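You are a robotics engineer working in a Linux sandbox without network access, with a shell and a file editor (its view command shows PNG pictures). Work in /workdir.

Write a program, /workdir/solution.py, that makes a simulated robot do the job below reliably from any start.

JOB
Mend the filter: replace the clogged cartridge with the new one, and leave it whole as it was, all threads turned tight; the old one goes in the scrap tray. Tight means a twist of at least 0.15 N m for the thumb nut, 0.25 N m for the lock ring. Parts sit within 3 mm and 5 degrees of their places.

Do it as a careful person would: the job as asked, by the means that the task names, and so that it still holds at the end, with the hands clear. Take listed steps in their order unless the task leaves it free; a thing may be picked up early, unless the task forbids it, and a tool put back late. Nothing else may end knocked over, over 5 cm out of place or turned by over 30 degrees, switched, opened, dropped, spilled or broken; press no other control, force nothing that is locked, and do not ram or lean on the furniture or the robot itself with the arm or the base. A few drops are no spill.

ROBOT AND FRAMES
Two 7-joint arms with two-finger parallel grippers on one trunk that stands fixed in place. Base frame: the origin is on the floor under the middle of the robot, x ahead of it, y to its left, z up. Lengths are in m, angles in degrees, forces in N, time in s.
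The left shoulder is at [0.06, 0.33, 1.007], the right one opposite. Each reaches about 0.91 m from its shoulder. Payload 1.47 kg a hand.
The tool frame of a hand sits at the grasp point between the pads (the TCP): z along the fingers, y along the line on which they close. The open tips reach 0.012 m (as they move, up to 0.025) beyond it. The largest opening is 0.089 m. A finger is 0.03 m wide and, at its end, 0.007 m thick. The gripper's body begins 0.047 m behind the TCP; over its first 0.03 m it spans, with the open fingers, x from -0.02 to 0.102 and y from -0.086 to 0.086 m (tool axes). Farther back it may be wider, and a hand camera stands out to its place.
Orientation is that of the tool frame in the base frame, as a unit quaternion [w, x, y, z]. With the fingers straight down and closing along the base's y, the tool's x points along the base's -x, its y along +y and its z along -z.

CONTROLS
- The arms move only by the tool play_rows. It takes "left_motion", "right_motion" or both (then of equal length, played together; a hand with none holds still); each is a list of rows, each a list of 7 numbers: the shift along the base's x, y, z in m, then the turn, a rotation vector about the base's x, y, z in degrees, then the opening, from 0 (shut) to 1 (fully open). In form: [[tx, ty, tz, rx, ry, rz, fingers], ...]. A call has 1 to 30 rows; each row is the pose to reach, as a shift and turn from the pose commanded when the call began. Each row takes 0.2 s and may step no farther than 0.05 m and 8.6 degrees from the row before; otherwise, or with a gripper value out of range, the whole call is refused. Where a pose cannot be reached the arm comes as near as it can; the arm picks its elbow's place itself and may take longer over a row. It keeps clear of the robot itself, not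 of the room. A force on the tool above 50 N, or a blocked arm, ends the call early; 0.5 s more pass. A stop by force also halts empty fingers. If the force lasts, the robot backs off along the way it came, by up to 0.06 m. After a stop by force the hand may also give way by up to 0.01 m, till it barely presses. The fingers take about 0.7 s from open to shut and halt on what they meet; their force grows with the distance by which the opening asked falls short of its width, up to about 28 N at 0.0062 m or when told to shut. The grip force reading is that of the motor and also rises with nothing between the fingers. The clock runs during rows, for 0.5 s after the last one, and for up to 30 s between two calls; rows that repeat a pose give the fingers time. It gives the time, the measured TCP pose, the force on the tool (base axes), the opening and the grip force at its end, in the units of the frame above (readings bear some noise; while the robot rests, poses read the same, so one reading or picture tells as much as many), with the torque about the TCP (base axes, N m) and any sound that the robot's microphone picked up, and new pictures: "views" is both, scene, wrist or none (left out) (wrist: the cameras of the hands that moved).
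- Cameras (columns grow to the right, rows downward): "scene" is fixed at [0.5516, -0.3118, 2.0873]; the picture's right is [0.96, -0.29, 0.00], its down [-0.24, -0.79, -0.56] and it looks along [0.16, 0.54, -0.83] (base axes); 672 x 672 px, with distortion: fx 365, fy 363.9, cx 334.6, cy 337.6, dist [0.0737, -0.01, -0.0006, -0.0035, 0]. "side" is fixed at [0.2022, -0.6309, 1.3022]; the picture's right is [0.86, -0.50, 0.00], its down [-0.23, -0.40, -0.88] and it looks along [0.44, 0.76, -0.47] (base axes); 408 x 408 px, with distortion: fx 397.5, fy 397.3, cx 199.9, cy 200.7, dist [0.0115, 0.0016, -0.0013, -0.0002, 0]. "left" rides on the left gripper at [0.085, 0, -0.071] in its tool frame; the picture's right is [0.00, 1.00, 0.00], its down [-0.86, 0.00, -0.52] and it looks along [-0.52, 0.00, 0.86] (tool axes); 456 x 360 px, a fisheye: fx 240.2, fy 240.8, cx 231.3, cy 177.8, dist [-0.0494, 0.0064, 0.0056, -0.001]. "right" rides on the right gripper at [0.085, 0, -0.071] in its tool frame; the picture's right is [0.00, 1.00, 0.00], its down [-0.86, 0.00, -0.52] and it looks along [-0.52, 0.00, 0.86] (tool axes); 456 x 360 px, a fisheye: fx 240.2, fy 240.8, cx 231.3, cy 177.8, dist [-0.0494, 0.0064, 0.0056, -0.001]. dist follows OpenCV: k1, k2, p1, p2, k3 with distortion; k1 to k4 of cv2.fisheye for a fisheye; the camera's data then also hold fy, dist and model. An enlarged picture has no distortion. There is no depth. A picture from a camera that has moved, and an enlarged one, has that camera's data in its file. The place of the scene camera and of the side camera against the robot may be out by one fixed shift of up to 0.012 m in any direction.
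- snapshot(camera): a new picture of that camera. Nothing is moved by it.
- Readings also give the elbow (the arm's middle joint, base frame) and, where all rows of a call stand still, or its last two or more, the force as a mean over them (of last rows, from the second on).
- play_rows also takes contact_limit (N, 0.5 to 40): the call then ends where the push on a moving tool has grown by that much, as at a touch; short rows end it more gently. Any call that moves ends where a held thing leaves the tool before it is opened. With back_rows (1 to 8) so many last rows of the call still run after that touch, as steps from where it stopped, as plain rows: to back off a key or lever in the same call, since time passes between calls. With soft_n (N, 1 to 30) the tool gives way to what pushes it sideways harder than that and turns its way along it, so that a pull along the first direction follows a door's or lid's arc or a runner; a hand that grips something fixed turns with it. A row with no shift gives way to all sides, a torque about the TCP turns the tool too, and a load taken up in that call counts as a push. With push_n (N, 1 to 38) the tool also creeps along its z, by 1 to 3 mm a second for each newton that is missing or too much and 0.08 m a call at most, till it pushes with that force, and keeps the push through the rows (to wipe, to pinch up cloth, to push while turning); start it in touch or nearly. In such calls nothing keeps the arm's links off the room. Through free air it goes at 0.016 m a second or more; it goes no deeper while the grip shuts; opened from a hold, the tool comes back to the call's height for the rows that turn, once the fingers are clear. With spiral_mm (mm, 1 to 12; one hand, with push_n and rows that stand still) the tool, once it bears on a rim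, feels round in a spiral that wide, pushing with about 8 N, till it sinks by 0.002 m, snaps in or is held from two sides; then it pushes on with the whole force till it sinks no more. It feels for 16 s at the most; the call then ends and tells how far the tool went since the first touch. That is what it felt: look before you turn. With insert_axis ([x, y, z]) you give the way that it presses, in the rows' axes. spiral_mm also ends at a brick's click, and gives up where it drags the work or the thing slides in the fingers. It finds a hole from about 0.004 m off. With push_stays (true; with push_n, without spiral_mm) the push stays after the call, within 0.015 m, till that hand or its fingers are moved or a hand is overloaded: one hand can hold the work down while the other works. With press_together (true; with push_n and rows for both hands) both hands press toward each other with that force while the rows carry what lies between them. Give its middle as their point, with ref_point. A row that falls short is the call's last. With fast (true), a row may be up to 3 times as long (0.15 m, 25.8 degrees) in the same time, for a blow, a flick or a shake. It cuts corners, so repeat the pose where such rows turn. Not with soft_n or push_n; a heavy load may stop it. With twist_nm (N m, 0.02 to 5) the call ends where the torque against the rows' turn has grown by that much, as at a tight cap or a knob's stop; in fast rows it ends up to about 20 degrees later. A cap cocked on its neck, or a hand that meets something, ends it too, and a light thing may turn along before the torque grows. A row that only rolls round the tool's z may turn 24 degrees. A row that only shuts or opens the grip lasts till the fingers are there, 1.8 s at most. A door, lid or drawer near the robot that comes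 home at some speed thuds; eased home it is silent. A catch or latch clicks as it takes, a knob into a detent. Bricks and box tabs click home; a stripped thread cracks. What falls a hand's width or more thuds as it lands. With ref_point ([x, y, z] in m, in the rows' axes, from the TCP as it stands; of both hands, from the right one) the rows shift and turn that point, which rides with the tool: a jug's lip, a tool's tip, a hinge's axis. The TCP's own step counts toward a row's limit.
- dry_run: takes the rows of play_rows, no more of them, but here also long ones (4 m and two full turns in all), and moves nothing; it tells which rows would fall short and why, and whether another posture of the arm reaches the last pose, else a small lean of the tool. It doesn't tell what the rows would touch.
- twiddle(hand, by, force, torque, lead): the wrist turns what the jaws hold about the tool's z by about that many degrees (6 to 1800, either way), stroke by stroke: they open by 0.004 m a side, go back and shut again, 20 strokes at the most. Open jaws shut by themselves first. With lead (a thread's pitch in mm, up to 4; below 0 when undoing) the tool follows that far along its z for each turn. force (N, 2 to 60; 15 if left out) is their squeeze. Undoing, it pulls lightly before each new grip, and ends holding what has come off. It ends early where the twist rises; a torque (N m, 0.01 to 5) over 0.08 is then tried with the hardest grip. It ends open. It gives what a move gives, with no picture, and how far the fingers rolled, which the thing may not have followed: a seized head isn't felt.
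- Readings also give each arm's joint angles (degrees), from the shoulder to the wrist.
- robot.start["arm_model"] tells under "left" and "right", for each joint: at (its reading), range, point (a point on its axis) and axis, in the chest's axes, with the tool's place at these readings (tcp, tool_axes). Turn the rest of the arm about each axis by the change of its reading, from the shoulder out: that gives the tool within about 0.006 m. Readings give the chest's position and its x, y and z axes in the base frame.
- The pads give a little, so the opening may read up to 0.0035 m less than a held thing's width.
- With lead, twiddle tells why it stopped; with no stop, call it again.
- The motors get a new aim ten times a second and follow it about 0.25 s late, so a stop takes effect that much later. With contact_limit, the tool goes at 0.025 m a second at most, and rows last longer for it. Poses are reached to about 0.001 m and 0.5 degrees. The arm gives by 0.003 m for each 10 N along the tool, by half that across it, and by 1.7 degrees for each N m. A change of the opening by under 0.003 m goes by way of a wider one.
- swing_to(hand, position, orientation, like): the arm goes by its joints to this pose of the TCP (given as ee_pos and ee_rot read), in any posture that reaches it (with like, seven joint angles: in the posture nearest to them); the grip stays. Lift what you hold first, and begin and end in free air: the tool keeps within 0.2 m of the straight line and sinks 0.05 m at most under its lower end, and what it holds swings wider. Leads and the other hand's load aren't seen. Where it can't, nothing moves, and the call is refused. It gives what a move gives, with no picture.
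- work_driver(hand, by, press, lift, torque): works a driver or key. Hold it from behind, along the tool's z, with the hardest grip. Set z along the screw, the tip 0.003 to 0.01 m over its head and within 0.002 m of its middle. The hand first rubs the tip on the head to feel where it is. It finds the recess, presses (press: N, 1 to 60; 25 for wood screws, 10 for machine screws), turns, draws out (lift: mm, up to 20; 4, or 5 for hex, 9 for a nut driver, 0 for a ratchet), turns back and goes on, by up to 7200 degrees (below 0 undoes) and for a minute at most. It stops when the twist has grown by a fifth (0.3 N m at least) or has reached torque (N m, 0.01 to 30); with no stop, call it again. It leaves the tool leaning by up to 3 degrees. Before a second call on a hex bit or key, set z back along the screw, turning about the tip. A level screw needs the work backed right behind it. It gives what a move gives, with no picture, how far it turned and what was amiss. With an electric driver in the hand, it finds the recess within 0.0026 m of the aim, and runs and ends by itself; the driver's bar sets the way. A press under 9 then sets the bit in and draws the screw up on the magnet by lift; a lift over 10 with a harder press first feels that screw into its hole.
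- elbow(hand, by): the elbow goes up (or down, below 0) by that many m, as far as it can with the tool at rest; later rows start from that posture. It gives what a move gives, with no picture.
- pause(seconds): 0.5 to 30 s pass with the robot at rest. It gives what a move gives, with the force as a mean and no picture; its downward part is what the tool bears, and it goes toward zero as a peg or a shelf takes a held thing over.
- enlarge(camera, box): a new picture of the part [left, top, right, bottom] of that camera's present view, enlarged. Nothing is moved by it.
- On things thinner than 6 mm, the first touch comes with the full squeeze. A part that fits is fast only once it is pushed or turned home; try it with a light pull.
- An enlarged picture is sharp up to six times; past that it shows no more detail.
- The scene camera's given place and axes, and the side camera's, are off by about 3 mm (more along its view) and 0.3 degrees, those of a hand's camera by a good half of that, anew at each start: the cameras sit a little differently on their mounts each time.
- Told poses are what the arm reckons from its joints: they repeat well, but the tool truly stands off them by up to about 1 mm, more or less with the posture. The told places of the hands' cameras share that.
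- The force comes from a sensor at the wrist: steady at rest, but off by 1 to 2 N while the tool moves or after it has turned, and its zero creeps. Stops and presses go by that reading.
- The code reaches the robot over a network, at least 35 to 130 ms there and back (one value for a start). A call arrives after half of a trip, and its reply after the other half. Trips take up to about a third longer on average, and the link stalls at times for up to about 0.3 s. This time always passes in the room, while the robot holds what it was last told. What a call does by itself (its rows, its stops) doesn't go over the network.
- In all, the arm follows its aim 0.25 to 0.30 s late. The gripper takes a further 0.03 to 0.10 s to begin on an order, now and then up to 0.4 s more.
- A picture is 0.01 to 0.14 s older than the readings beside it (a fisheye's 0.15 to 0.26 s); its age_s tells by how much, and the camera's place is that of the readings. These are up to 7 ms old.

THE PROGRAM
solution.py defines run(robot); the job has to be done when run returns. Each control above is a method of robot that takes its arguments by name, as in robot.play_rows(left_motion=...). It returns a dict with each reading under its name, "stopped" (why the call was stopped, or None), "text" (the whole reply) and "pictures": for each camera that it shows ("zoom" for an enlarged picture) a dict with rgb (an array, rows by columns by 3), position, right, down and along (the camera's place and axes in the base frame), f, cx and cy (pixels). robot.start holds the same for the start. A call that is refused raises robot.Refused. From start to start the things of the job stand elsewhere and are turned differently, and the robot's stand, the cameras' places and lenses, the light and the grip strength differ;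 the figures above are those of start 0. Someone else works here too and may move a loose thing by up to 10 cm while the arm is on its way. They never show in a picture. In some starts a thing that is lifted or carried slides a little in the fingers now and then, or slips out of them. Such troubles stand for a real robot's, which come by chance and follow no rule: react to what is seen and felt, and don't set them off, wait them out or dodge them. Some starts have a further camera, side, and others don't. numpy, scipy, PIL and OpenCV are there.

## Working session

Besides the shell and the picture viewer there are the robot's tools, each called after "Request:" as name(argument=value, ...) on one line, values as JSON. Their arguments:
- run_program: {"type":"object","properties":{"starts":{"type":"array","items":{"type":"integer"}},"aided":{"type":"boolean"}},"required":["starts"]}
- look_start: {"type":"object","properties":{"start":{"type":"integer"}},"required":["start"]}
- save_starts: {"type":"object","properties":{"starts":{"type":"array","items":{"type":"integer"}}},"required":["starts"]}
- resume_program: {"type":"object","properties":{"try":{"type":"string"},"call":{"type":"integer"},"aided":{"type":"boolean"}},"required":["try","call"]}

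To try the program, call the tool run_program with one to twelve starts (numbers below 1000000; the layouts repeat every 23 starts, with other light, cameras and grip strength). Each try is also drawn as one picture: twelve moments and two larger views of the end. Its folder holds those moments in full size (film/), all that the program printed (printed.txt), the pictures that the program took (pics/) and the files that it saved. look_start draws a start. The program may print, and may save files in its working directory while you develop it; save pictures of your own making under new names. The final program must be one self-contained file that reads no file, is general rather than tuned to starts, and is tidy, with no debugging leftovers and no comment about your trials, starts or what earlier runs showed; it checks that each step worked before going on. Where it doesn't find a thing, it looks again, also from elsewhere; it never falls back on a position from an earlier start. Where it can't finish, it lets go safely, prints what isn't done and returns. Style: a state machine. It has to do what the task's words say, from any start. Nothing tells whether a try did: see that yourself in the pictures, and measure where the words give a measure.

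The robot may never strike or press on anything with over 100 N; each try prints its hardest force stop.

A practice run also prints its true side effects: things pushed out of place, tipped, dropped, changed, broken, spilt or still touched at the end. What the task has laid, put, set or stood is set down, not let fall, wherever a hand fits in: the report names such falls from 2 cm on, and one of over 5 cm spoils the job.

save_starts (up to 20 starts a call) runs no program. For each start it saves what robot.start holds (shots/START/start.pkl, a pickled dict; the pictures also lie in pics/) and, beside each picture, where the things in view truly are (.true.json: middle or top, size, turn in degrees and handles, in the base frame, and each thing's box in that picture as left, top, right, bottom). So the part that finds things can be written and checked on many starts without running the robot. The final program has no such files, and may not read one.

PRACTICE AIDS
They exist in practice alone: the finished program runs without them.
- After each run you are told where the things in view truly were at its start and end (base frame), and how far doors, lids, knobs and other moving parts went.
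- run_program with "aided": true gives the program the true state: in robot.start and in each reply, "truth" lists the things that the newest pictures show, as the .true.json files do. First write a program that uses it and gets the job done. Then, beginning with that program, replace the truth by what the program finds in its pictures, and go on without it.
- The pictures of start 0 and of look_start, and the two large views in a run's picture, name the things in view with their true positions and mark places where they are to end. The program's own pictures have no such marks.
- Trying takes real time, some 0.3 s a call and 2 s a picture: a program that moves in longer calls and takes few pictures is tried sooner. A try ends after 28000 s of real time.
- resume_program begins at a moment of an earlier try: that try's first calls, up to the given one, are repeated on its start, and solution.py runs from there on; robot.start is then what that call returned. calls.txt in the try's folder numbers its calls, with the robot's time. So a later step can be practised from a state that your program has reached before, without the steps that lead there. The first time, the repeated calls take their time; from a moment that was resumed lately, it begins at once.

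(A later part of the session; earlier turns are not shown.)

View /workdir/v/a.jpg

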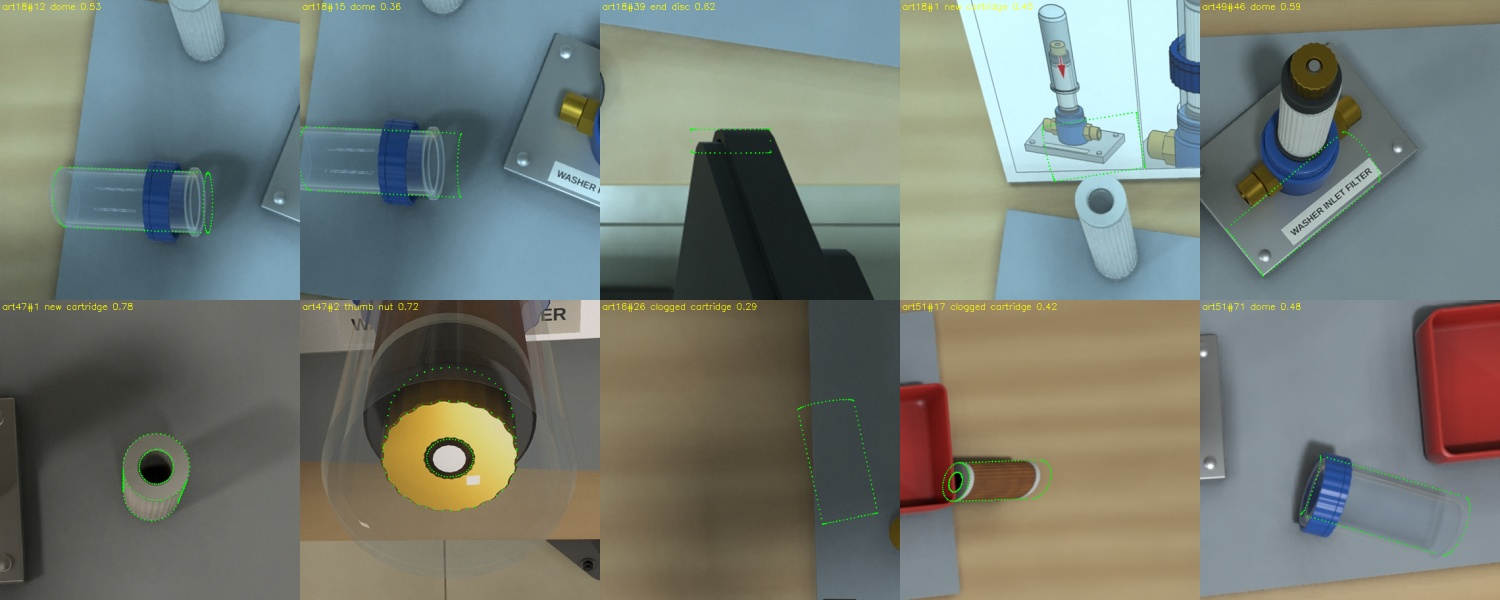

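```bash
cd /workdir && wc -l dev/p*.py && cat dev/p1_base.py
```

```text
  180 dev/p1_base.py
  224 dev/p2_vision.py
  189 dev/p3_bench.py
  245 dev/p4_hand.py
  404 dev/p5_work.py
  447 dev/p6_job.py
 1689 total
"""Replace the cartridge of the washer inlet filter.

The lock ring is undone with a grip from the side; dome and ring, thumb nut and end disc are
parked on the mat; the clogged cartridge goes to the scrap tray; then the filter is built up
again round the new cartridge and both threads are tightened by the wrist's torque reading.
Everything is found with the hand cameras. Lengths are in metres and angles in degrees.
"""
from collections import Counter
from contextlib import contextmanager
from dataclasses import dataclass, replace
from enum import Enum, auto
from functools import cached_property, lru_cache
from heapq import heapify, heappop, heappush
from itertools import groupby, islice, product

import cv2
import numpy as np
from scipy.optimize import least_squares
from scipy.spatial import cKDTree
from scipy.spatial.transform import Rotation

AHEAD, LEFT, UP = np.eye(3)
MAT_TOP = 0.749
MAT_THICKNESS = 0.009


class Setback(Exception):
    """A step did not work; it is tried again after the hand has been cleared."""


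class Stuck(Setback):
    """A part that was to be lifted is still held."""


@dataclass(frozen=True)
class Kind:
    """A round part.

    seat is its middle's height over the mat when it is fitted, and travel how far its thread takes it
    down to there. hold is the grip's height over its middle, and pitch the hand's slope in that grip.
    """
    name: str
    radius: float
    length: float
    bore: float
    colour: str
    seat: float
    hold: float = 0.0
    pitch: float = 90.0
    travel: float = 0.0

    @property
    def flat(self):
        return self.length < self.radius


RING = Kind("lock ring", 0.0290, 0.019, 0.0235, "blue", seat=0.0615, hold=0.0065, pitch=10.0, travel=0.005)
DOME = Kind("dome", 0.0225, 0.111, 0.0, "blue", seat=0.1175, hold=0.0215, pitch=70.0)
NUT = Kind("thumb nut", 0.0122, 0.012, 0.0042, "brass", seat=0.155, hold=0.0045, travel=0.0075)
DISC = Kind("end disc", 0.0168, 0.010, 0.0050, "black", seat=0.144, hold=0.0045)
OLD = Kind("clogged cartridge", 0.0172, 0.072, 0.0088, "brown", seat=0.103, hold=0.008, pitch=50.0)
NEW = replace(OLD, name="new cartridge", colour="white", pitch=70.0)
TIP = Kind("rod's tip", 0.0029, 0.0, 0.0, "steel", seat=0.161)


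def unit(vector):
    return vector / np.linalg.norm(vector)


def direction(heading):
    return np.array([np.cos(np.radians(heading)), np.sin(np.radians(heading)), 0.0])


def heading_of(vector):
    return np.degrees(np.arctan2(vector[1], vector[0]))


def wrap(angle):
    return (angle + 180) % 360 - 180


def at_height(point, z):
    return np.array([point[0], point[1], z])


def gap(a, b):
    """The distance of two points as seen from above."""
    return np.hypot(a[0] - b[0], a[1] - b[1])


def across(axis):
    """Two unit vectors at right angles to the axis and to each other."""
    first = unit(np.cross(axis, AHEAD if abs(axis[2]) > 0.7 else UP))
    return first, np.cross(axis, first)


def signed_distance(excess):
    """The distance from a solid, given by how much a point exceeds each of its half sizes."""
    return np.linalg.norm(np.maximum(excess, 0), axis=-1) + np.minimum(excess.max(axis=-1), 0)


@dataclass
class Part:
    """Where a round part is: its middle and the direction of its upper end."""
    kind: Kind
    centre: np.ndarray
    axis: np.ndarray
    score: float = 0.0

    @property
    def upright(self):
        return self.axis[2] > 0.7

    @property
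    def lying(self):
        return abs(self.axis[2]) <= 0.7

    @property
    def depth(self):
        """How far it reaches below its middle."""
        return abs(self.axis[2]) * self.kind.length / 2 + np.hypot(*self.axis[:2]) * self.kind.radius

    @property
    def top(self):
        return self.centre[2] + self.depth

    def point(self, along):
        """The point of the axis between the lower (-1) and the upper (+1) end."""
        return self.centre + self.axis * along * self.kind.length / 2

    @property
    def spine(self):
        """Points all along its axis."""
        return self.point(np.linspace(-1, 1, 25)[:, None])

    def flipped(self):
        return replace(self, axis=-self.axis)

    @property
    def ways(self):
        """The part, and the same end for end if its ends are alike."""
        return [self] if self.kind in (NUT, DOME) else [self, self.flipped()]

    def distance(self, points):
        along = (points - self.centre) @ self.axis
        radial = np.linalg.norm(points - self.centre - along[..., None] * self.axis, axis=-1)
        return signed_distance(np.stack([radial - self.kind.radius, abs(along) - self.kind.length / 2], axis=-1))


def ring_of(dome, hang=0.0):
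    """The lock ring round the dome's mouth, or that much below."""
    return Part(RING, dome.point(-1) + (RING.length / 2 - hang) * dome.axis, dome.axis)


@dataclass
class Block:
    """A level box; its first half size runs along the heading."""
    centre: np.ndarray
    half: np.ndarray
    heading: float

    @property
    def axes(self):
        return np.column_stack([direction(self.heading), direction(self.heading + 90), UP])

    @property
    def top(self):
        return self.centre[2] + self.half[2]

    def excess(self, points):
        return abs((points - self.centre) @ self.axes) - self.half

    def distance(self, points):
        return signed_distance(self.excess(points))

    def beside(self, points):
        """The distance as seen from above; below 0 inside."""
        return signed_distance(self.excess(points)[..., :2])
```

```bash
cd /workdir && cat dev/p2_vision.py
```

```text
# ---------------------------------------------------------------------------------------------
# Pictures and the fitting of round parts to their edges
# ---------------------------------------------------------------------------------------------

class Picture:
    """A hand camera's picture. mount is the camera's shift and turn from its told place, in tool axes."""

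    def __init__(self, data, tool_axes, mount):
        self.data, self.tool_axes = data, tool_axes
        self.remount(mount)

    def remount(self, mount):
        shift, turn = mount.reshape(2, 3) @ self.tool_axes.T
        self.origin = self.data["position"] + shift
        self.axes = Rotation.from_rotvec(turn).apply([self.data[key] for key in ("right", "down", "along")])

    @cached_property
    def rgb(self):
        return np.asarray(self.data["rgb"], np.float32)

    def project(self, points):
        local = (np.asarray(points) - self.origin) @ self.axes.T
        flat = local[..., :2] / np.maximum(local[..., 2:], 1e-3)
        if self.data.get("model") == "fisheye":
            radius = np.linalg.norm(flat, axis=-1, keepdims=True) + 1e-12
            angle = np.arctan(radius)
            flat = flat / radius * angle * np.polyval([*self.data["dist"][::-1], 1], angle ** 2)
        return flat * [self.data["f"], self.data.get("fy", self.data["f"])] + [self.data["cx"], self.data["cy"]]

    def scale(self, point):
        """Pixels for a millimetre at that point."""
        side = across(unit(point - self.origin))
        return np.mean([np.linalg.norm(self.project(point + 0.001 * s) - self.project(point)) for s in side])

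    def behind(self, point, z):
        """The point at height z that lies on the same line of sight."""
        return self.origin + (point - self.origin) * (z - self.origin[2]) / (point[2] - self.origin[2])

    def inside(self, pixels):
        height, width = self.rgb.shape[:2]
        return ((pixels > 2) & (pixels < [width - 3, height - 3])).all(axis=-1)

    def shows(self, points):
        """Whether the points are in the picture, and not behind the open fingers or at the fisheye's rim."""
        right, down, along = np.moveaxis((points - self.origin) @ self.axes.T, -1, 0)
        return (down < 0.14 * along) & (np.hypot(right, down) < 1.35 * along) & self.inside(self.project(points))

    def sample(self, image, points):
        """The values of an image of this picture's size at a 2-D array of points in the room."""
        return cv2.remap(image, self.project(points).astype(np.float32), None, cv2.INTER_LINEAR)

    @cached_property
    def tones(self):
        """Warmth, greenness and brightness, on log scales, so that light shifts them evenly."""
        red, green, blue = np.log(cv2.GaussianBlur(self.rgb, (0, 0), 1.0) + 4).transpose(2, 0, 1)
        return np.dstack([red - blue, green - (red + blue) / 2, (red + green + blue) / 3])

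    @cached_property
    def edges(self):
        """Edge points finer than a pixel, the angles of their normals and their strengths (0 to 1)."""
        red, green, blue = cv2.GaussianBlur(self.rgb, (0, 0), 1.2).transpose(2, 0, 1)
        light = (red + green + blue) / 3
        layers = np.dstack([light, 0.8 * (red - blue), 0.8 * (green - (red + blue) / 2)])
        gx, gy = (cv2.Sobel(layers, cv2.CV_32F, *order) / 8 for order in ((1, 0), (0, 1)))
        xx, xy, yy = (gx * gx).sum(2), (gx * gy).sum(2), (gy * gy).sum(2)
        angle = np.arctan2(2 * xy, xx - yy) / 2
        size = np.sqrt((xx + yy + np.hypot(xx - yy, 2 * xy)) / 2)
        normal = np.dstack([np.cos(angle), np.sin(angle)])
        grid = np.dstack(np.indices(size.shape)[::-1]).astype(np.float32)
        ahead, behind = (cv2.remap(size, grid + s * normal, None, cv2.INTER_LINEAR) for s in (1, -1))
        noise = np.percentile(size, 30)
        keep = (size >= ahead) & (size > behind) & (size > 2.5 * noise)
        shift = (behind - ahead)[keep] / (2 * (ahead + behind - 2 * size)[keep])
        strength = size[keep] / (size[keep] + 2 * noise + 0.008 * light[keep])
        return grid[keep] + shift[:, None] * normal[keep], angle[keep], strength


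class EdgeMatcher:
    """Finds the nearest edge of like direction in one picture; distances are in mm at the part."""

    def __init__(self, picture, near):
        self.picture = picture
        self.scale = picture.scale(near)
        self.pixels, angles, strengths = picture.edges
        self.tree = cKDTree(self.keys(self.pixels, angles, 1 - strengths))

    def keys(self, pixels, angles, weakness):
        columns = np.broadcast_arrays(pixels[..., 0] / self.scale, pixels[..., 1] / self.scale,
                                      np.cos(2 * angles), np.sin(2 * angles), 1.2 * weakness)
        return np.stack(columns, axis=-1)

    def normals(self, points, tangents):
        along = self.picture.project(points + 1e-4 * tangents) - self.picture.project(points)
        return np.arctan2(along[:, 0], -along[:, 1])

    def agreement(self, points, angles, spread):
        """How well outline points (any array of them) lie on edges, each from 0 to 1."""
        distance, _ = self.tree.query(self.keys(self.picture.project(points), angles, 0.0),
                                      distance_upper_bound=3 * spread)
        return np.exp(-0.5 * (distance / spread) ** 2)

    def pairs(self, points, tangents, spread):
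        """For each outline point: the edge point, the outline's normal and the pair's weight."""
        pixels, angles = self.picture.project(points), self.normals(points, tangents)
        distance, index = self.tree.query(self.keys(pixels, angles, 0.0))
        normal = np.stack([np.cos(angles), np.sin(angles)], axis=1)
        miss = ((self.pixels[index] - pixels) * normal).sum(1) / self.scale
        weight = np.exp(-0.5 * (miss / spread) ** 2 - 0.5 * (distance / (spread + 0.6)) ** 2)
        return self.pixels[index], normal, weight * self.picture.inside(pixels)


def outline(part, eye):
    """Points and tangents of the rims and flanks of a part that are seen from the eye."""
    kind, (first, second) = part.kind, across(part.axis)
    turns = np.linspace(0, 2 * np.pi, 48, endpoint=False)[:, None]
    outward = np.cos(turns) * first + np.sin(turns) * second
    round_about = np.cross(part.axis, outward)
    sight = eye - part.centre
    points, tangents = [], []
    for end in (1, -1):
        facing = end * sight @ part.axis > kind.length / 2 + 0.15 * np.linalg.norm(sight)
        seen = np.ones(len(turns), bool) if facing else outward @ sight > kind.radius
        points.append(part.point(end) + kind.radius * outward[seen])
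        tangents.append(round_about[seen])
        if facing and kind.bore:
            points.append(part.point(end) + kind.bore * outward)
            tangents.append(round_about)
    sideways = sight - (sight @ part.axis) * part.axis
    cosine = kind.radius / np.linalg.norm(sideways)
    if cosine < 0.8 and kind.length:
        steps = np.linspace(-0.9, 0.9, int(kind.length / 0.003))[:, None]
        for side in (1, -1):
            flank = cosine * unit(sideways) + side * np.sqrt(1 - cosine ** 2) * np.cross(part.axis, unit(sideways))
            points.append(part.point(steps) + kind.radius * flank)
            tangents.append(np.tile(part.axis, (len(steps), 1)))
    return np.vstack(points), np.vstack(tangents)


def polish(part, matchers, shifts, turns=()):
    """Pull a part's outline onto the edges.

    Each of shifts (m) and turns (rotation vectors, degrees) is a way in which the part may differ
    from the given pose, with the length of that difference which would be no surprise.
    """
    ways = np.array([[*s, 0, 0, 0] for s in shifts] + [[0, 0, 0, *np.radians(t)] for t in turns], float)

    def moved(amounts):
        change = amounts @ ways
        return Part(part.kind, part.centre + change[:3], Rotation.from_rotvec(change[3:]).apply(part.axis))

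    amounts = np.zeros(len(ways))
    for spread in (1.5, 1.2, 1.0, 0.8, 0.6, 0.5, 0.4, 0.35, 0.35, 0.35):
        now = moved(amounts)
        lhs, rhs = np.eye(len(ways)), -amounts
        for matcher in matchers:
            points, tangents = outline(now, matcher.picture.origin)
            targets, normals, weights = matcher.pairs(points, tangents, spread)
            pixels = matcher.picture.project(points)
            nudged = points + 0.01 * (ways[:, None, :3] + np.cross(ways[:, None, 3:], points - now.centre))
            slopes = ((matcher.picture.project(nudged) - pixels) * normals).sum(2) / (0.01 * matcher.scale)
            misses = ((targets - pixels) * normals).sum(1) / matcher.scale
            lhs = lhs + 2 * (slopes * weights) @ slopes.T
            rhs = rhs + 2 * (slopes * weights) @ misses
        amounts = amounts + np.linalg.solve(lhs, rhs)
    result = moved(amounts)
    result.score = np.mean([m.pairs(*outline(result, m.picture.origin), 0.4)[2].mean() for m in matchers])
    return result


def scan(guesses, matcher, offsets, keep=4):
    """The best few of the guessed poses, each tried at all the offsets."""
    ranked = []
    for guess in guesses:
        points, tangents = (a[::2] for a in outline(guess, matcher.picture.origin))
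        scores = matcher.agreement(points + offsets[:, None], matcher.normals(points, tangents), 1.2).mean(1)
        for _ in range(keep):
            best = np.argmax(scores)
            ranked.append(Part(guess.kind, guess.centre + offsets[best], guess.axis, scores[best]))
            scores[np.linalg.norm(offsets - offsets[best], axis=1) < 0.003] = 0
    return sorted(ranked, key=lambda part: -part.score)[:keep]


def lattice(first, second, reach, step=0.0015):
    """Offsets in the plane of two unit vectors, out to the reach."""
    marks = np.arange(-int(reach / step), int(reach / step) + 1) * step
    return np.array([a * first + b * second for a, b in product(marks, marks) if np.hypot(a, b) <= reach])


def locate(guesses, picture, reach):
    """The part that suits the picture best, within a level reach of one of the guessed poses."""
    matcher = EdgeMatcher(picture, guesses[0].centre)
    found = []
    for part in scan(guesses, matcher, lattice(AHEAD, LEFT, reach)):
        shifts, turns = [0.003 * AHEAD, 0.003 * LEFT], []
        if abs(part.axis[2]) < 0.9998:
            shifts, turns = [*shifts, 0.002 * UP], [8 * UP, 4 * across(part.axis)[0]]
        found.append(polish(part, [matcher], shifts, turns))
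    return max(found, key=lambda part: part.score)


def coloured(colour, tones):
    """Where tones, taken against the mat's, are of that colour."""
    warm, green, light = np.moveaxis(tones, -1, 0)
    return {"blue": (warm < -0.4) & (light > -1.8),
            "brass": (warm > 0.6) & (green > 0.11),
            "black": (light < -0.8) & (abs(warm) < 0.4),
            "brown": (warm > 0.4) & (abs(green) < 0.25) & (light < -0.3),
            "white": (abs(warm) < 0.3) & (abs(green) < 0.15) & (light > -0.8),
            "red": (warm > 0.7) & (green < -0.25)}[colour]


def skin(part, eye):
    """Points spread over the side of a part, and over the end of a flat one, where these face the eye."""
    kind, (first, second) = part.kind, across(part.axis)
    turns = np.linspace(0, 2 * np.pi, 24, endpoint=False)[:, None]
    outward = np.cos(turns) * first + np.sin(turns) * second
    end = np.sign((eye - part.centre) @ part.axis)
    patches = [(part.point(along) + kind.radius * outward, outward) for along in (-0.7, -0.25, 0.25, 0.7)]
    if kind.flat:
        patches.append((part.point(end) + (0.6 * kind.radius + 0.4 * kind.bore) * outward, end * part.axis))
    return np.vstack([points[(unit(eye - part.centre) * normals).sum(-1) * np.ones(len(points)) > 0.2]
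                      for points, normals in patches])
```

```bash
cd /workdir && cat dev/p3_bench.py dev/p4_hand.py
```

```text
# ---------------------------------------------------------------------------------------------
# The bench and what stands on it
# ---------------------------------------------------------------------------------------------

CELL = 0.0025
CORNER = np.array([0.30, -0.60])


def plan_points(z):
    """A level grid over the bench."""
    cells = np.dstack(np.indices((340, 600))) * CELL + CORNER
    return np.dstack([cells, np.full(cells.shape[:2], z)])


def plan_view(picture, z):
    """The tones of a wide picture on the grid, and where it shows them clear of the fingers."""
    points = plan_points(z)
    return picture.sample(picture.tones, points), picture.shows(points)


def patches(mask, depth, width):
    """The connected patches of a mask that are at least that deep and wide, the largest first."""
    kernel = np.ones((int(depth / CELL) | 1, int(width / CELL) | 1), np.uint8)
    opened = cv2.morphologyEx(mask.astype(np.uint8), cv2.MORPH_OPEN, kernel)
    count, labels = cv2.connectedComponents(opened)
    return sorted((labels == label for label in range(1, count)), key=np.sum, reverse=True)


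def block_round(patch, bottom, top):
    """The smallest block that covers a patch of the grid."""
    centre, size, heading = cv2.minAreaRect(np.argwhere(patch).astype(np.float32))
    return Block(at_height(CORNER + CELL * np.array(centre), (bottom + top) / 2),
                 np.array([*(CELL * np.array(size)), top - bottom]) / 2, heading)


class Bench:
    """The table, the mat, the instruction card, the tray, the filter's head and the loose parts."""

    def __init__(self, picture):
        self.level = MAT_TOP
        tones, seen = plan_view(picture, self.level)
        warmth = (np.clip(tones[..., 0] + 0.5, 0, 1.4) * 180).astype(np.uint8)
        threshold, _ = cv2.threshold(warmth[seen], 0, 1, cv2.THRESH_OTSU)
        wood = seen & (warmth > threshold)
        solid_wood = np.any(patches(wood, 0.01, 0.04), axis=0)
        self.table = cv2.fillConvexPoly(np.zeros(seen.shape, np.uint8), cv2.convexHull(
            np.argwhere(solid_wood)[:, ::-1].astype(np.int32)), 1).astype(bool)
        things = patches(self.table & seen & ~solid_wood, 0.07, 0.07)
        if not things:
            raise Setback("the mat is not in view")
        self.mat = block_round(things[0], self.level - MAT_THICKNESS, self.level)
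        self.tone = np.median(tones[things[0]], axis=0)
        behind = (self.mat.beside(plan_points(self.level)) > 0.02) & (plan_points(0)[..., 0] > self.mat.centre[0])
        self.card = [step for patch in patches(self.table & seen & behind & ~solid_wood, 0.015, 0.09)[:1]
                     for step in self.ramp(patch)]
        self.tray = self.find_tray(picture)
        self.axis = self.find_filter(picture)
        self.heading = 0.0
        self.parts = {}

    def ramp(self, patch):
        """Steps that enclose a card which leans back from the near edge of a patch."""
        points = plan_points(self.level)[patch]
        back = min((block_round(patch, 0, 0).heading + 90 * quarter for quarter in range(4)),
                   key=lambda heading: abs(wrap(heading)))
        depth, side = points @ direction(back), points @ direction(back + 90)
        foot = depth.min() * direction(back) + (side.min() + side.max()) / 2 * direction(back + 90)
        return [Block(at_height(foot + (0.2 + 0.03 * step) * direction(back), self.level),
                      np.array([0.2, np.ptp(side) / 2, 0.065 * (step + 1)]), back) for step in range(4)]

    def find_tray(self, picture):
        """The red tray, or None if it is not wholly in view."""
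        tones, seen = plan_view(picture, self.level + 0.025)
        for patch in patches(seen & coloured("red", tones - self.tone), 0.005, 0.005)[:1]:
            tray = block_round(patch, self.level, self.level + 0.03)
            if 0.048 < min(tray.half[:2]) and 0.058 < max(tray.half[:2]) < 0.085:
                return tray
        return None

    def find_filter(self, picture):
        """Roughly where the filter stands, from the blue of its ring and head."""
        points = plan_points(self.level + RING.seat)
        tones, seen = plan_view(picture, points[0, 0, 2])
        blue = seen & coloured("blue", tones - self.tone) & (self.mat.beside(points) < 0)
        blur = cv2.GaussianBlur(blue.astype(np.float32), (0, 0), 0.02 / CELL)
        if blur.max() < 0.1:
            raise Setback("the filter is not in view")
        return at_height(points.reshape(-1, 3)[blur.argmax()], 0.0)

    def find_plate(self, picture):
        """Set the heading of the filter's plate, along which its fittings lie, from the plate's edges."""
        matcher = EdgeMatcher(picture, self.plate.centre)
        marks = np.linspace(-1, 1, 25)
        rim = np.array([(m, s, 1) for s in (-1, 1) for m in marks] + [(s, m, 1) for s in (-1, 1) for m in marks])

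        def agreement(heading):
            plate = replace(self.plate, heading=heading)
            points = plate.centre + (rim * plate.half) @ plate.axes.T
            tangents = np.repeat(plate.axes.T[:2], len(rim) // 2, axis=0)
            return matcher.agreement(points, matcher.normals(points, tangents), 3.0).mean()

        self.heading = max(range(0, 180, 2), key=agreement)

    def seated(self, kind, rise=0.0):
        """The part where it belongs on the filter, or that much higher."""
        return Part(kind, at_height(self.axis, self.level + kind.seat + rise), UP)

    @property
    def plate(self):
        return Block(at_height(self.axis, self.level + 0.006), np.array([0.08, 0.055, 0.006]), self.heading)

    @property
    def head(self):
        """Solids that enclose the filter's fittings, its head and all that is built up on it."""
        return [Block(at_height(self.axis, self.level + 0.022), np.array([0.055, 0.013, 0.022]), self.heading),
                Part(replace(RING, length=0.076), at_height(self.axis, self.level + 0.038), UP),
                self.seated(DOME)]

    @property
    def tray_walls(self):
        tray = self.tray
        return [Block(tray.centre + sign * (tray.half[i] - 0.003) * tray.axes[:, i],
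                      np.where(np.arange(3) == i, 0.003, tray.half), tray.heading)
                for i, sign in product((0, 1), (-1, 1))]

    def on_filter(self, part):
        return gap(part.centre, self.axis) < 0.015

    def obstacles(self, without=None):
        """All that stands up from the bench, but for one part."""
        loose = [part for kind, part in self.parts.items() if kind is not without and not self.on_filter(part)]
        return [*self.head, *self.tray_walls, *self.card, *loose]

    def clearance(self, part):
        """How far a loose part is from all else; well below 0 it cannot be there."""
        return min(solid.distance(part.spine).min() for solid in self.obstacles(part.kind)) - part.kind.radius

    def support(self, points, margin=0.0):
        """The height of what lies under the points, its edges widened by the margin."""
        height = np.full(np.shape(points)[:-1], self.level - MAT_THICKNESS)
        for block, top in ((self.mat, self.level), (self.tray, self.level + 0.004), (self.plate, self.plate.top)):
            height = np.where(block.beside(points) < margin, top, height)
        return height

    def resting(self, kind, point, axis):
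        """The part as it would rest at that place."""
        part = Part(kind, point, axis)
        return replace(part, centre=at_height(point, self.support(point) + part.depth))

    def restings(self, part, picture):
        """The part, and the same on each other surface nearby, as far as a picture cannot tell them apart."""
        floors = np.unique(self.support(part.centre + lattice(AHEAD, LEFT, 0.02, 0.01)))
        return [replace(part, centre=picture.behind(part.centre, floor + part.depth)) for floor in floors]

    def colour_share(self, part, picture):
        """How much of a part shows its colour. The clear dome is told by the ring, which may have slid up it."""
        if part.kind is DOME:
            return max(self.colour_share(ring_of(part, -slide), picture) for slide in (0.0, 0.015, 0.03))
        points = skin(part, picture.origin)
        if not len(points):
            return 0.0
        return coloured(part.kind.colour, picture.sample(picture.tones, points[None]) - self.tone).mean()

    def hints(self, picture, kind, count=6):
        """Places in a wide picture with that part's colour and with edges that run in all directions."""
        points = plan_points(self.level)
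        tones, seen = plan_view(picture, self.level)
        weight = np.where(self.plate.beside(points) < 0.015, 0.4, 1.0) * (seen & self.table)
        weight[abs(self.mat.beside(points)) < 0.008] *= 0.3
        for step in self.card[:1]:
            weight[step.beside(points) < 0.01] = 0
        sight = (picture.origin - points) / (picture.origin[2] - self.level)
        for solid, rise in [*product(self.head, np.arange(0, 0.17, 0.02)), *product(self.tray_walls, (0, 0.015, 0.03))]:
            near = np.linalg.norm(points + rise * sight - solid.centre, axis=2) < 0.09
            weight[near] *= solid.distance((points + rise * sight)[near]) > 0.006
        gx, gy = (cv2.Sobel(tones, cv2.CV_32F, *order) / 8 for order in ((1, 0), (0, 1)))
        weight = weight / ((gx * gx + gy * gy).sum(2) + 0.05 ** 2)
        blur = 0.9 * kind.radius / CELL
        xx, xy, yy = (cv2.GaussianBlur(weight * (a * b).sum(2), (0, 0), blur) for a, b in ((gx, gx), (gx, gy), (gy, gy)))
        colour = cv2.GaussianBlur(coloured(kind.colour, tones - self.tone).astype(float), (0, 0), blur)
        evidence = (xx + yy - np.hypot(xx - yy, 2 * xy)) * np.minimum(colour, 0.25) * 4
        for _ in range(count):
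            if evidence.max() < 0.015:
                return
            place = points.reshape(-1, 3)[evidence.argmax()]
            evidence[np.linalg.norm(points - place, axis=2) < 0.05] = 0
            yield place


# ---------------------------------------------------------------------------------------------
# The hand
# ---------------------------------------------------------------------------------------------

FULLY_OPEN = 0.089
FINGERTIP = 0.025
PAD = 0.017
CARRYING_STRIDE = 0.016


@dataclass(frozen=True)
class Pose:
    """A tool pose with a level closing line.

    At pitch 0 the fingers point level along the heading, with the camera on top. At pitch 90 they
    point down, with the camera on the heading's side.
    """
    position: np.ndarray
    heading: float
    pitch: float

    @cached_property
    def axes(self):
        level, sine, cosine = direction(self.heading), np.sin(np.radians(self.pitch)), np.cos(np.radians(self.pitch))
        x, z = sine * level + cosine * UP, cosine * level - sine * UP
        return np.column_stack([x, np.cross(z, x), z])

    def shifted(self, shift):
        return replace(self, position=self.position + shift)

    def at(self, z):
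        return replace(self, position=at_height(self.position, z))

    def place(self, points):
        """Points given in tool axes, in the room."""
        return self.position + points @ self.axes.T

    def to_room(self, part):
        return replace(part, centre=self.place(part.centre), axis=self.axes @ part.axis)

    def to_tool(self, part):
        return replace(part, centre=(part.centre - self.position) @ self.axes, axis=part.axis @ self.axes)


def pose_with(tool_point, point, heading, pitch):
    """The pose that brings a point given in tool axes to a point in the room."""
    pose = Pose(point, heading, pitch)
    return pose.shifted(-pose.axes @ tool_point)


@lru_cache
def hand_shape(opening):
    """Points on the fingers, the gripper's body, the camera and the wrist, in tool axes."""
    inner = opening / 2
    boxes = [((-0.015, 0.015), (inner, inner + 0.008), (0.0, FINGERTIP)),
             ((-0.015, 0.015), (inner, inner + 0.018), (-0.018, 0.0)),
             ((-0.015, 0.015), (inner, inner + 0.032), (-0.045, -0.018)),
             ((-0.020, 0.020), (0.0, max(0.052, inner + 0.042)), (-0.090, -0.045)),
             ((-0.038, 0.038), (0.0, 0.052), (-0.170, -0.080)),
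             ((-0.060, -0.030), (0.0, 0.025), (-0.120, -0.075)),
             ((0.020, 0.080), (0.0, 0.015), (-0.130, -0.085)),
             ((0.068, 0.103), (0.0, 0.018), (-0.100, -0.058)),
             ((-0.055, 0.055), (0.0, 0.060), (-0.300, -0.170))]
    points = []
    for box in boxes:
        marks = [np.linspace(low, high, min(7, 2 + int((high - low) / 0.012))) for low, high in box]
        points += [p for p in product(*marks) if any(value in ends for value, ends in zip(p, box))]
    return np.vstack([points, np.multiply(points, [1, -1, 1])])


class Hand:
    """One arm. It keeps track of the commanded pose, of which the rows are offsets, and of its load."""

    def __init__(self, robot, side):
        self.robot, self.side, self.reply = robot, side, robot.start
        self.shoulder = np.add(robot.start["chest position"], robot.start["arm_model"][side]["point"][0])
        self.mirror = np.array([1, np.sign(self.shoulder[1]), 1])
        self.opening = FULLY_OPEN
        self.mount = np.zeros(6)
        self.load = None
        self.pose = Pose(np.zeros(3), 0.0, 90.0)
        self.take_measured_pose()
        self.lens = robot.start["pictures"][side]
        self.lens_place = (self.lens["position"] - self.aim) @ self.aim_axes
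        self.lens_axes = {key: self.lens[key] @ self.aim_axes for key in ("right", "down", "along")}

    def read(self, name):
        return np.array(self.reply[f"{self.side}_{name}"], float)

    @property
    def position(self):
        return self.read("ee_pos")

    @property
    def axes(self):
        return Rotation.from_quat(np.roll(self.read("ee_rot"), -1)).as_matrix()

    @property
    def width(self):
        return float(self.read("gripper_width"))

    @property
    def has_lost_load(self):
        return self.load is not None and self.width < self.load.kind.radius

    def outward(self, point):
        return heading_of(point - self.shoulder)

    def spare_reach(self, pose):
        """How much the arm has to spare; its wrist is behind the TCP and off the tool's axis."""
        x, y, z = (pose.place(-0.247 * UP) - self.shoulder) @ pose.axes
        return 0.649 - np.hypot(np.hypot(x, y) - 0.076, z)

    def note_command(self, pose):
        self.pose, self.aim, self.aim_axes = pose, pose.position, pose.axes

    def take_measured_pose(self):
        self.aim, self.aim_axes = self.position, self.axes
        x, y, z = self.aim_axes.T
        heading = self.pose.heading + wrap(heading_of(y) + 90 - self.pose.heading)
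        self.pose = Pose(self.aim, heading, np.degrees(np.arctan2(-z[2], x[2])))

    def rows(self, poses, opening):
        rows, last = [], np.zeros(3)
        for pose in poses:
            turn = Rotation.from_matrix(pose.axes @ self.aim_axes.T).as_rotvec(degrees=True)
            if np.linalg.norm(turn - last) > 180:
                turn = turn - 360 * unit(turn)
            last = turn
            rows.append([*map(float, pose.position - self.aim), *map(float, turn), min(1.0, opening / FULLY_OPEN)])
        return {f"{self.side}_motion": rows}

    def steps(self, waypoints, stride, turn):
        """Poses from the present one through the waypoints, with a short rest at each."""
        poses, start = [], self.pose
        for goal in waypoints:
            shift = goal.position - start.position
            swivel, tilt = goal.heading - start.heading, goal.pitch - start.pitch
            count = int(max(np.linalg.norm(shift) / stride, np.hypot(swivel, tilt) / turn)) + 1
            poses += [Pose(start.position + share * shift, start.heading + share * swivel, start.pitch + share * tilt)
                      for share in np.arange(1, count + 1) / count] + [goal]
            start = goal
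        return poses

    def reaches(self, waypoints):
        """Whether the arm, from its present posture, can follow these waypoints."""
        return "fall short" not in self.robot.dry_run(**self.rows(self.steps(waypoints, 0.4, 45), self.opening))["text"]

    def play(self, poses, **limits):
        """Play poses as rows. Tells whether one of the limits (of force or twist) ended the motion."""
        for first in range(0, len(poses), 30):
            batch = poses[first:first + 30]
            self.reply = self.robot.play_rows(**self.rows(batch, self.opening), **limits)
            stopped = self.reply["stopped"]
            if stopped or "out of reach" in self.reply["text"]:
                self.take_measured_pose()
            else:
                self.note_command(batch[-1])
            if self.load and "left the tool" in (stopped or ""):
                self.reply = self.robot.pause(seconds=1.0)
            if self.has_lost_load:
                raise Setback(f"the {self.load.kind.name} slipped out")
            if stopped and limits:
                return True
            if stopped or np.linalg.norm(self.aim - batch[-1].position) > 0.004:
                raise Setback(f"the {self.side} arm did not get there")
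        return False

    def correct_drift(self):
        """Each landing is a little off, so the aim takes only a share of what is measured in free air."""
        if np.linalg.norm(self.read("contact_force")) < 2.5:
            self.aim = self.aim + 0.3 * (self.position - self.aim)
            error = Rotation.from_matrix(self.axes @ self.aim_axes.T).as_rotvec()
            self.aim_axes = Rotation.from_rotvec(0.3 * error).as_matrix() @ self.aim_axes

    def move(self, *waypoints, stride=0.035, turn=8.0):
        start = self.pose.position
        self.play(self.steps(waypoints, min(stride, CARRYING_STRIDE) if self.load else stride, turn))
        if np.linalg.norm(self.pose.position - start) > 0.01:
            self.correct_drift()

    def feel(self, goal, force=4.0, stride=0.005):
        """Move gently; tells whether a touch came first. The command then stays on the line of the motion."""
        line = unit(goal.position - self.pose.position)
        touched = self.play(self.steps([goal], stride, 8.0), contact_limit=force)
        if touched:
            self.note_command(goal.shifted(line * ((self.position - goal.position) @ line)))
        return touched

    def set_opening(self, opening):
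        if opening != self.opening:
            self.opening = opening
            self.play([self.pose])

    def shut_on(self, kind):
        """Shut the fingers. Tells whether they hold something as wide as that part."""
        self.set_opening(0.0)
        return abs(self.width - 2 * kind.radius + 0.001) < 0.004

    def release(self):
        self.load = None
        if self.opening == 0:
            self.set_opening(min(FULLY_OPEN, self.width + 0.018))

    def swing(self, pose, posture):
        """Go by the joints, to take up the posture nearest to the given joint angles."""
        quaternion = np.roll(Rotation.from_matrix(pose.axes).as_quat(), 1)
        self.reply = self.robot.swing_to(hand=self.side, position=pose.position.tolist(),
                                         orientation=quaternion.tolist(), like=list(posture))
        self.note_command(pose)
        if self.reply["stopped"] or np.linalg.norm(self.position - pose.position) > 0.004:
            self.take_measured_pose()
            raise Setback(f"the {self.side} arm did not get there")

    def snapshot(self):
        return Picture(self.robot.snapshot(camera=self.side)["pictures"][self.side], self.axes, self.mount)

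    def look(self, point, radius):
        """An enlarged picture of all that is within the radius of a point."""
        told = {key: self.axes @ axis for key, axis in self.lens_axes.items()}
        wide = Picture({**self.lens, **told, "position": self.position + self.axes @ self.lens_place},
                       self.axes, self.mount)
        half = int(np.clip(1000 * radius * wide.scale(point), 30, 150))
        middle = np.clip(wide.project(point), half, np.array(wide.rgb.shape[1::-1]) - half).astype(int)
        reply = self.robot.enlarge(camera=self.side, box=[*(middle - half).tolist(), *(middle + half).tolist()])
        return Picture(reply["pictures"]["zoom"], self.axes, self.mount)

    def calibrate(self, pictures, tips):
        """Find how the camera sits, from sightings of one point at a known height. Gives that point."""
        pixels = [picture.project(tip) for picture, tip in zip(pictures, tips)]

        def misfit(values):
            misses = [values[2:5] / 0.002, values[5:] / np.radians(0.2)]
            for picture, pixel, tip in zip(pictures, pixels, tips):
                picture.remount(values[2:])
                misses.append((picture.project(at_height(values, tip[2])) - pixel) / picture.scale(tip) / 0.15)
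            return np.concatenate(misses)

        fit = least_squares(misfit, np.r_[np.mean(tips, axis=0)[:2], self.mount], x_scale=0.001)
        if fit.cost > 60:
            raise Setback("the views of the rod do not agree")
        self.mount = fit.x[2:]
        return at_height(fit.x, 0.0)
```

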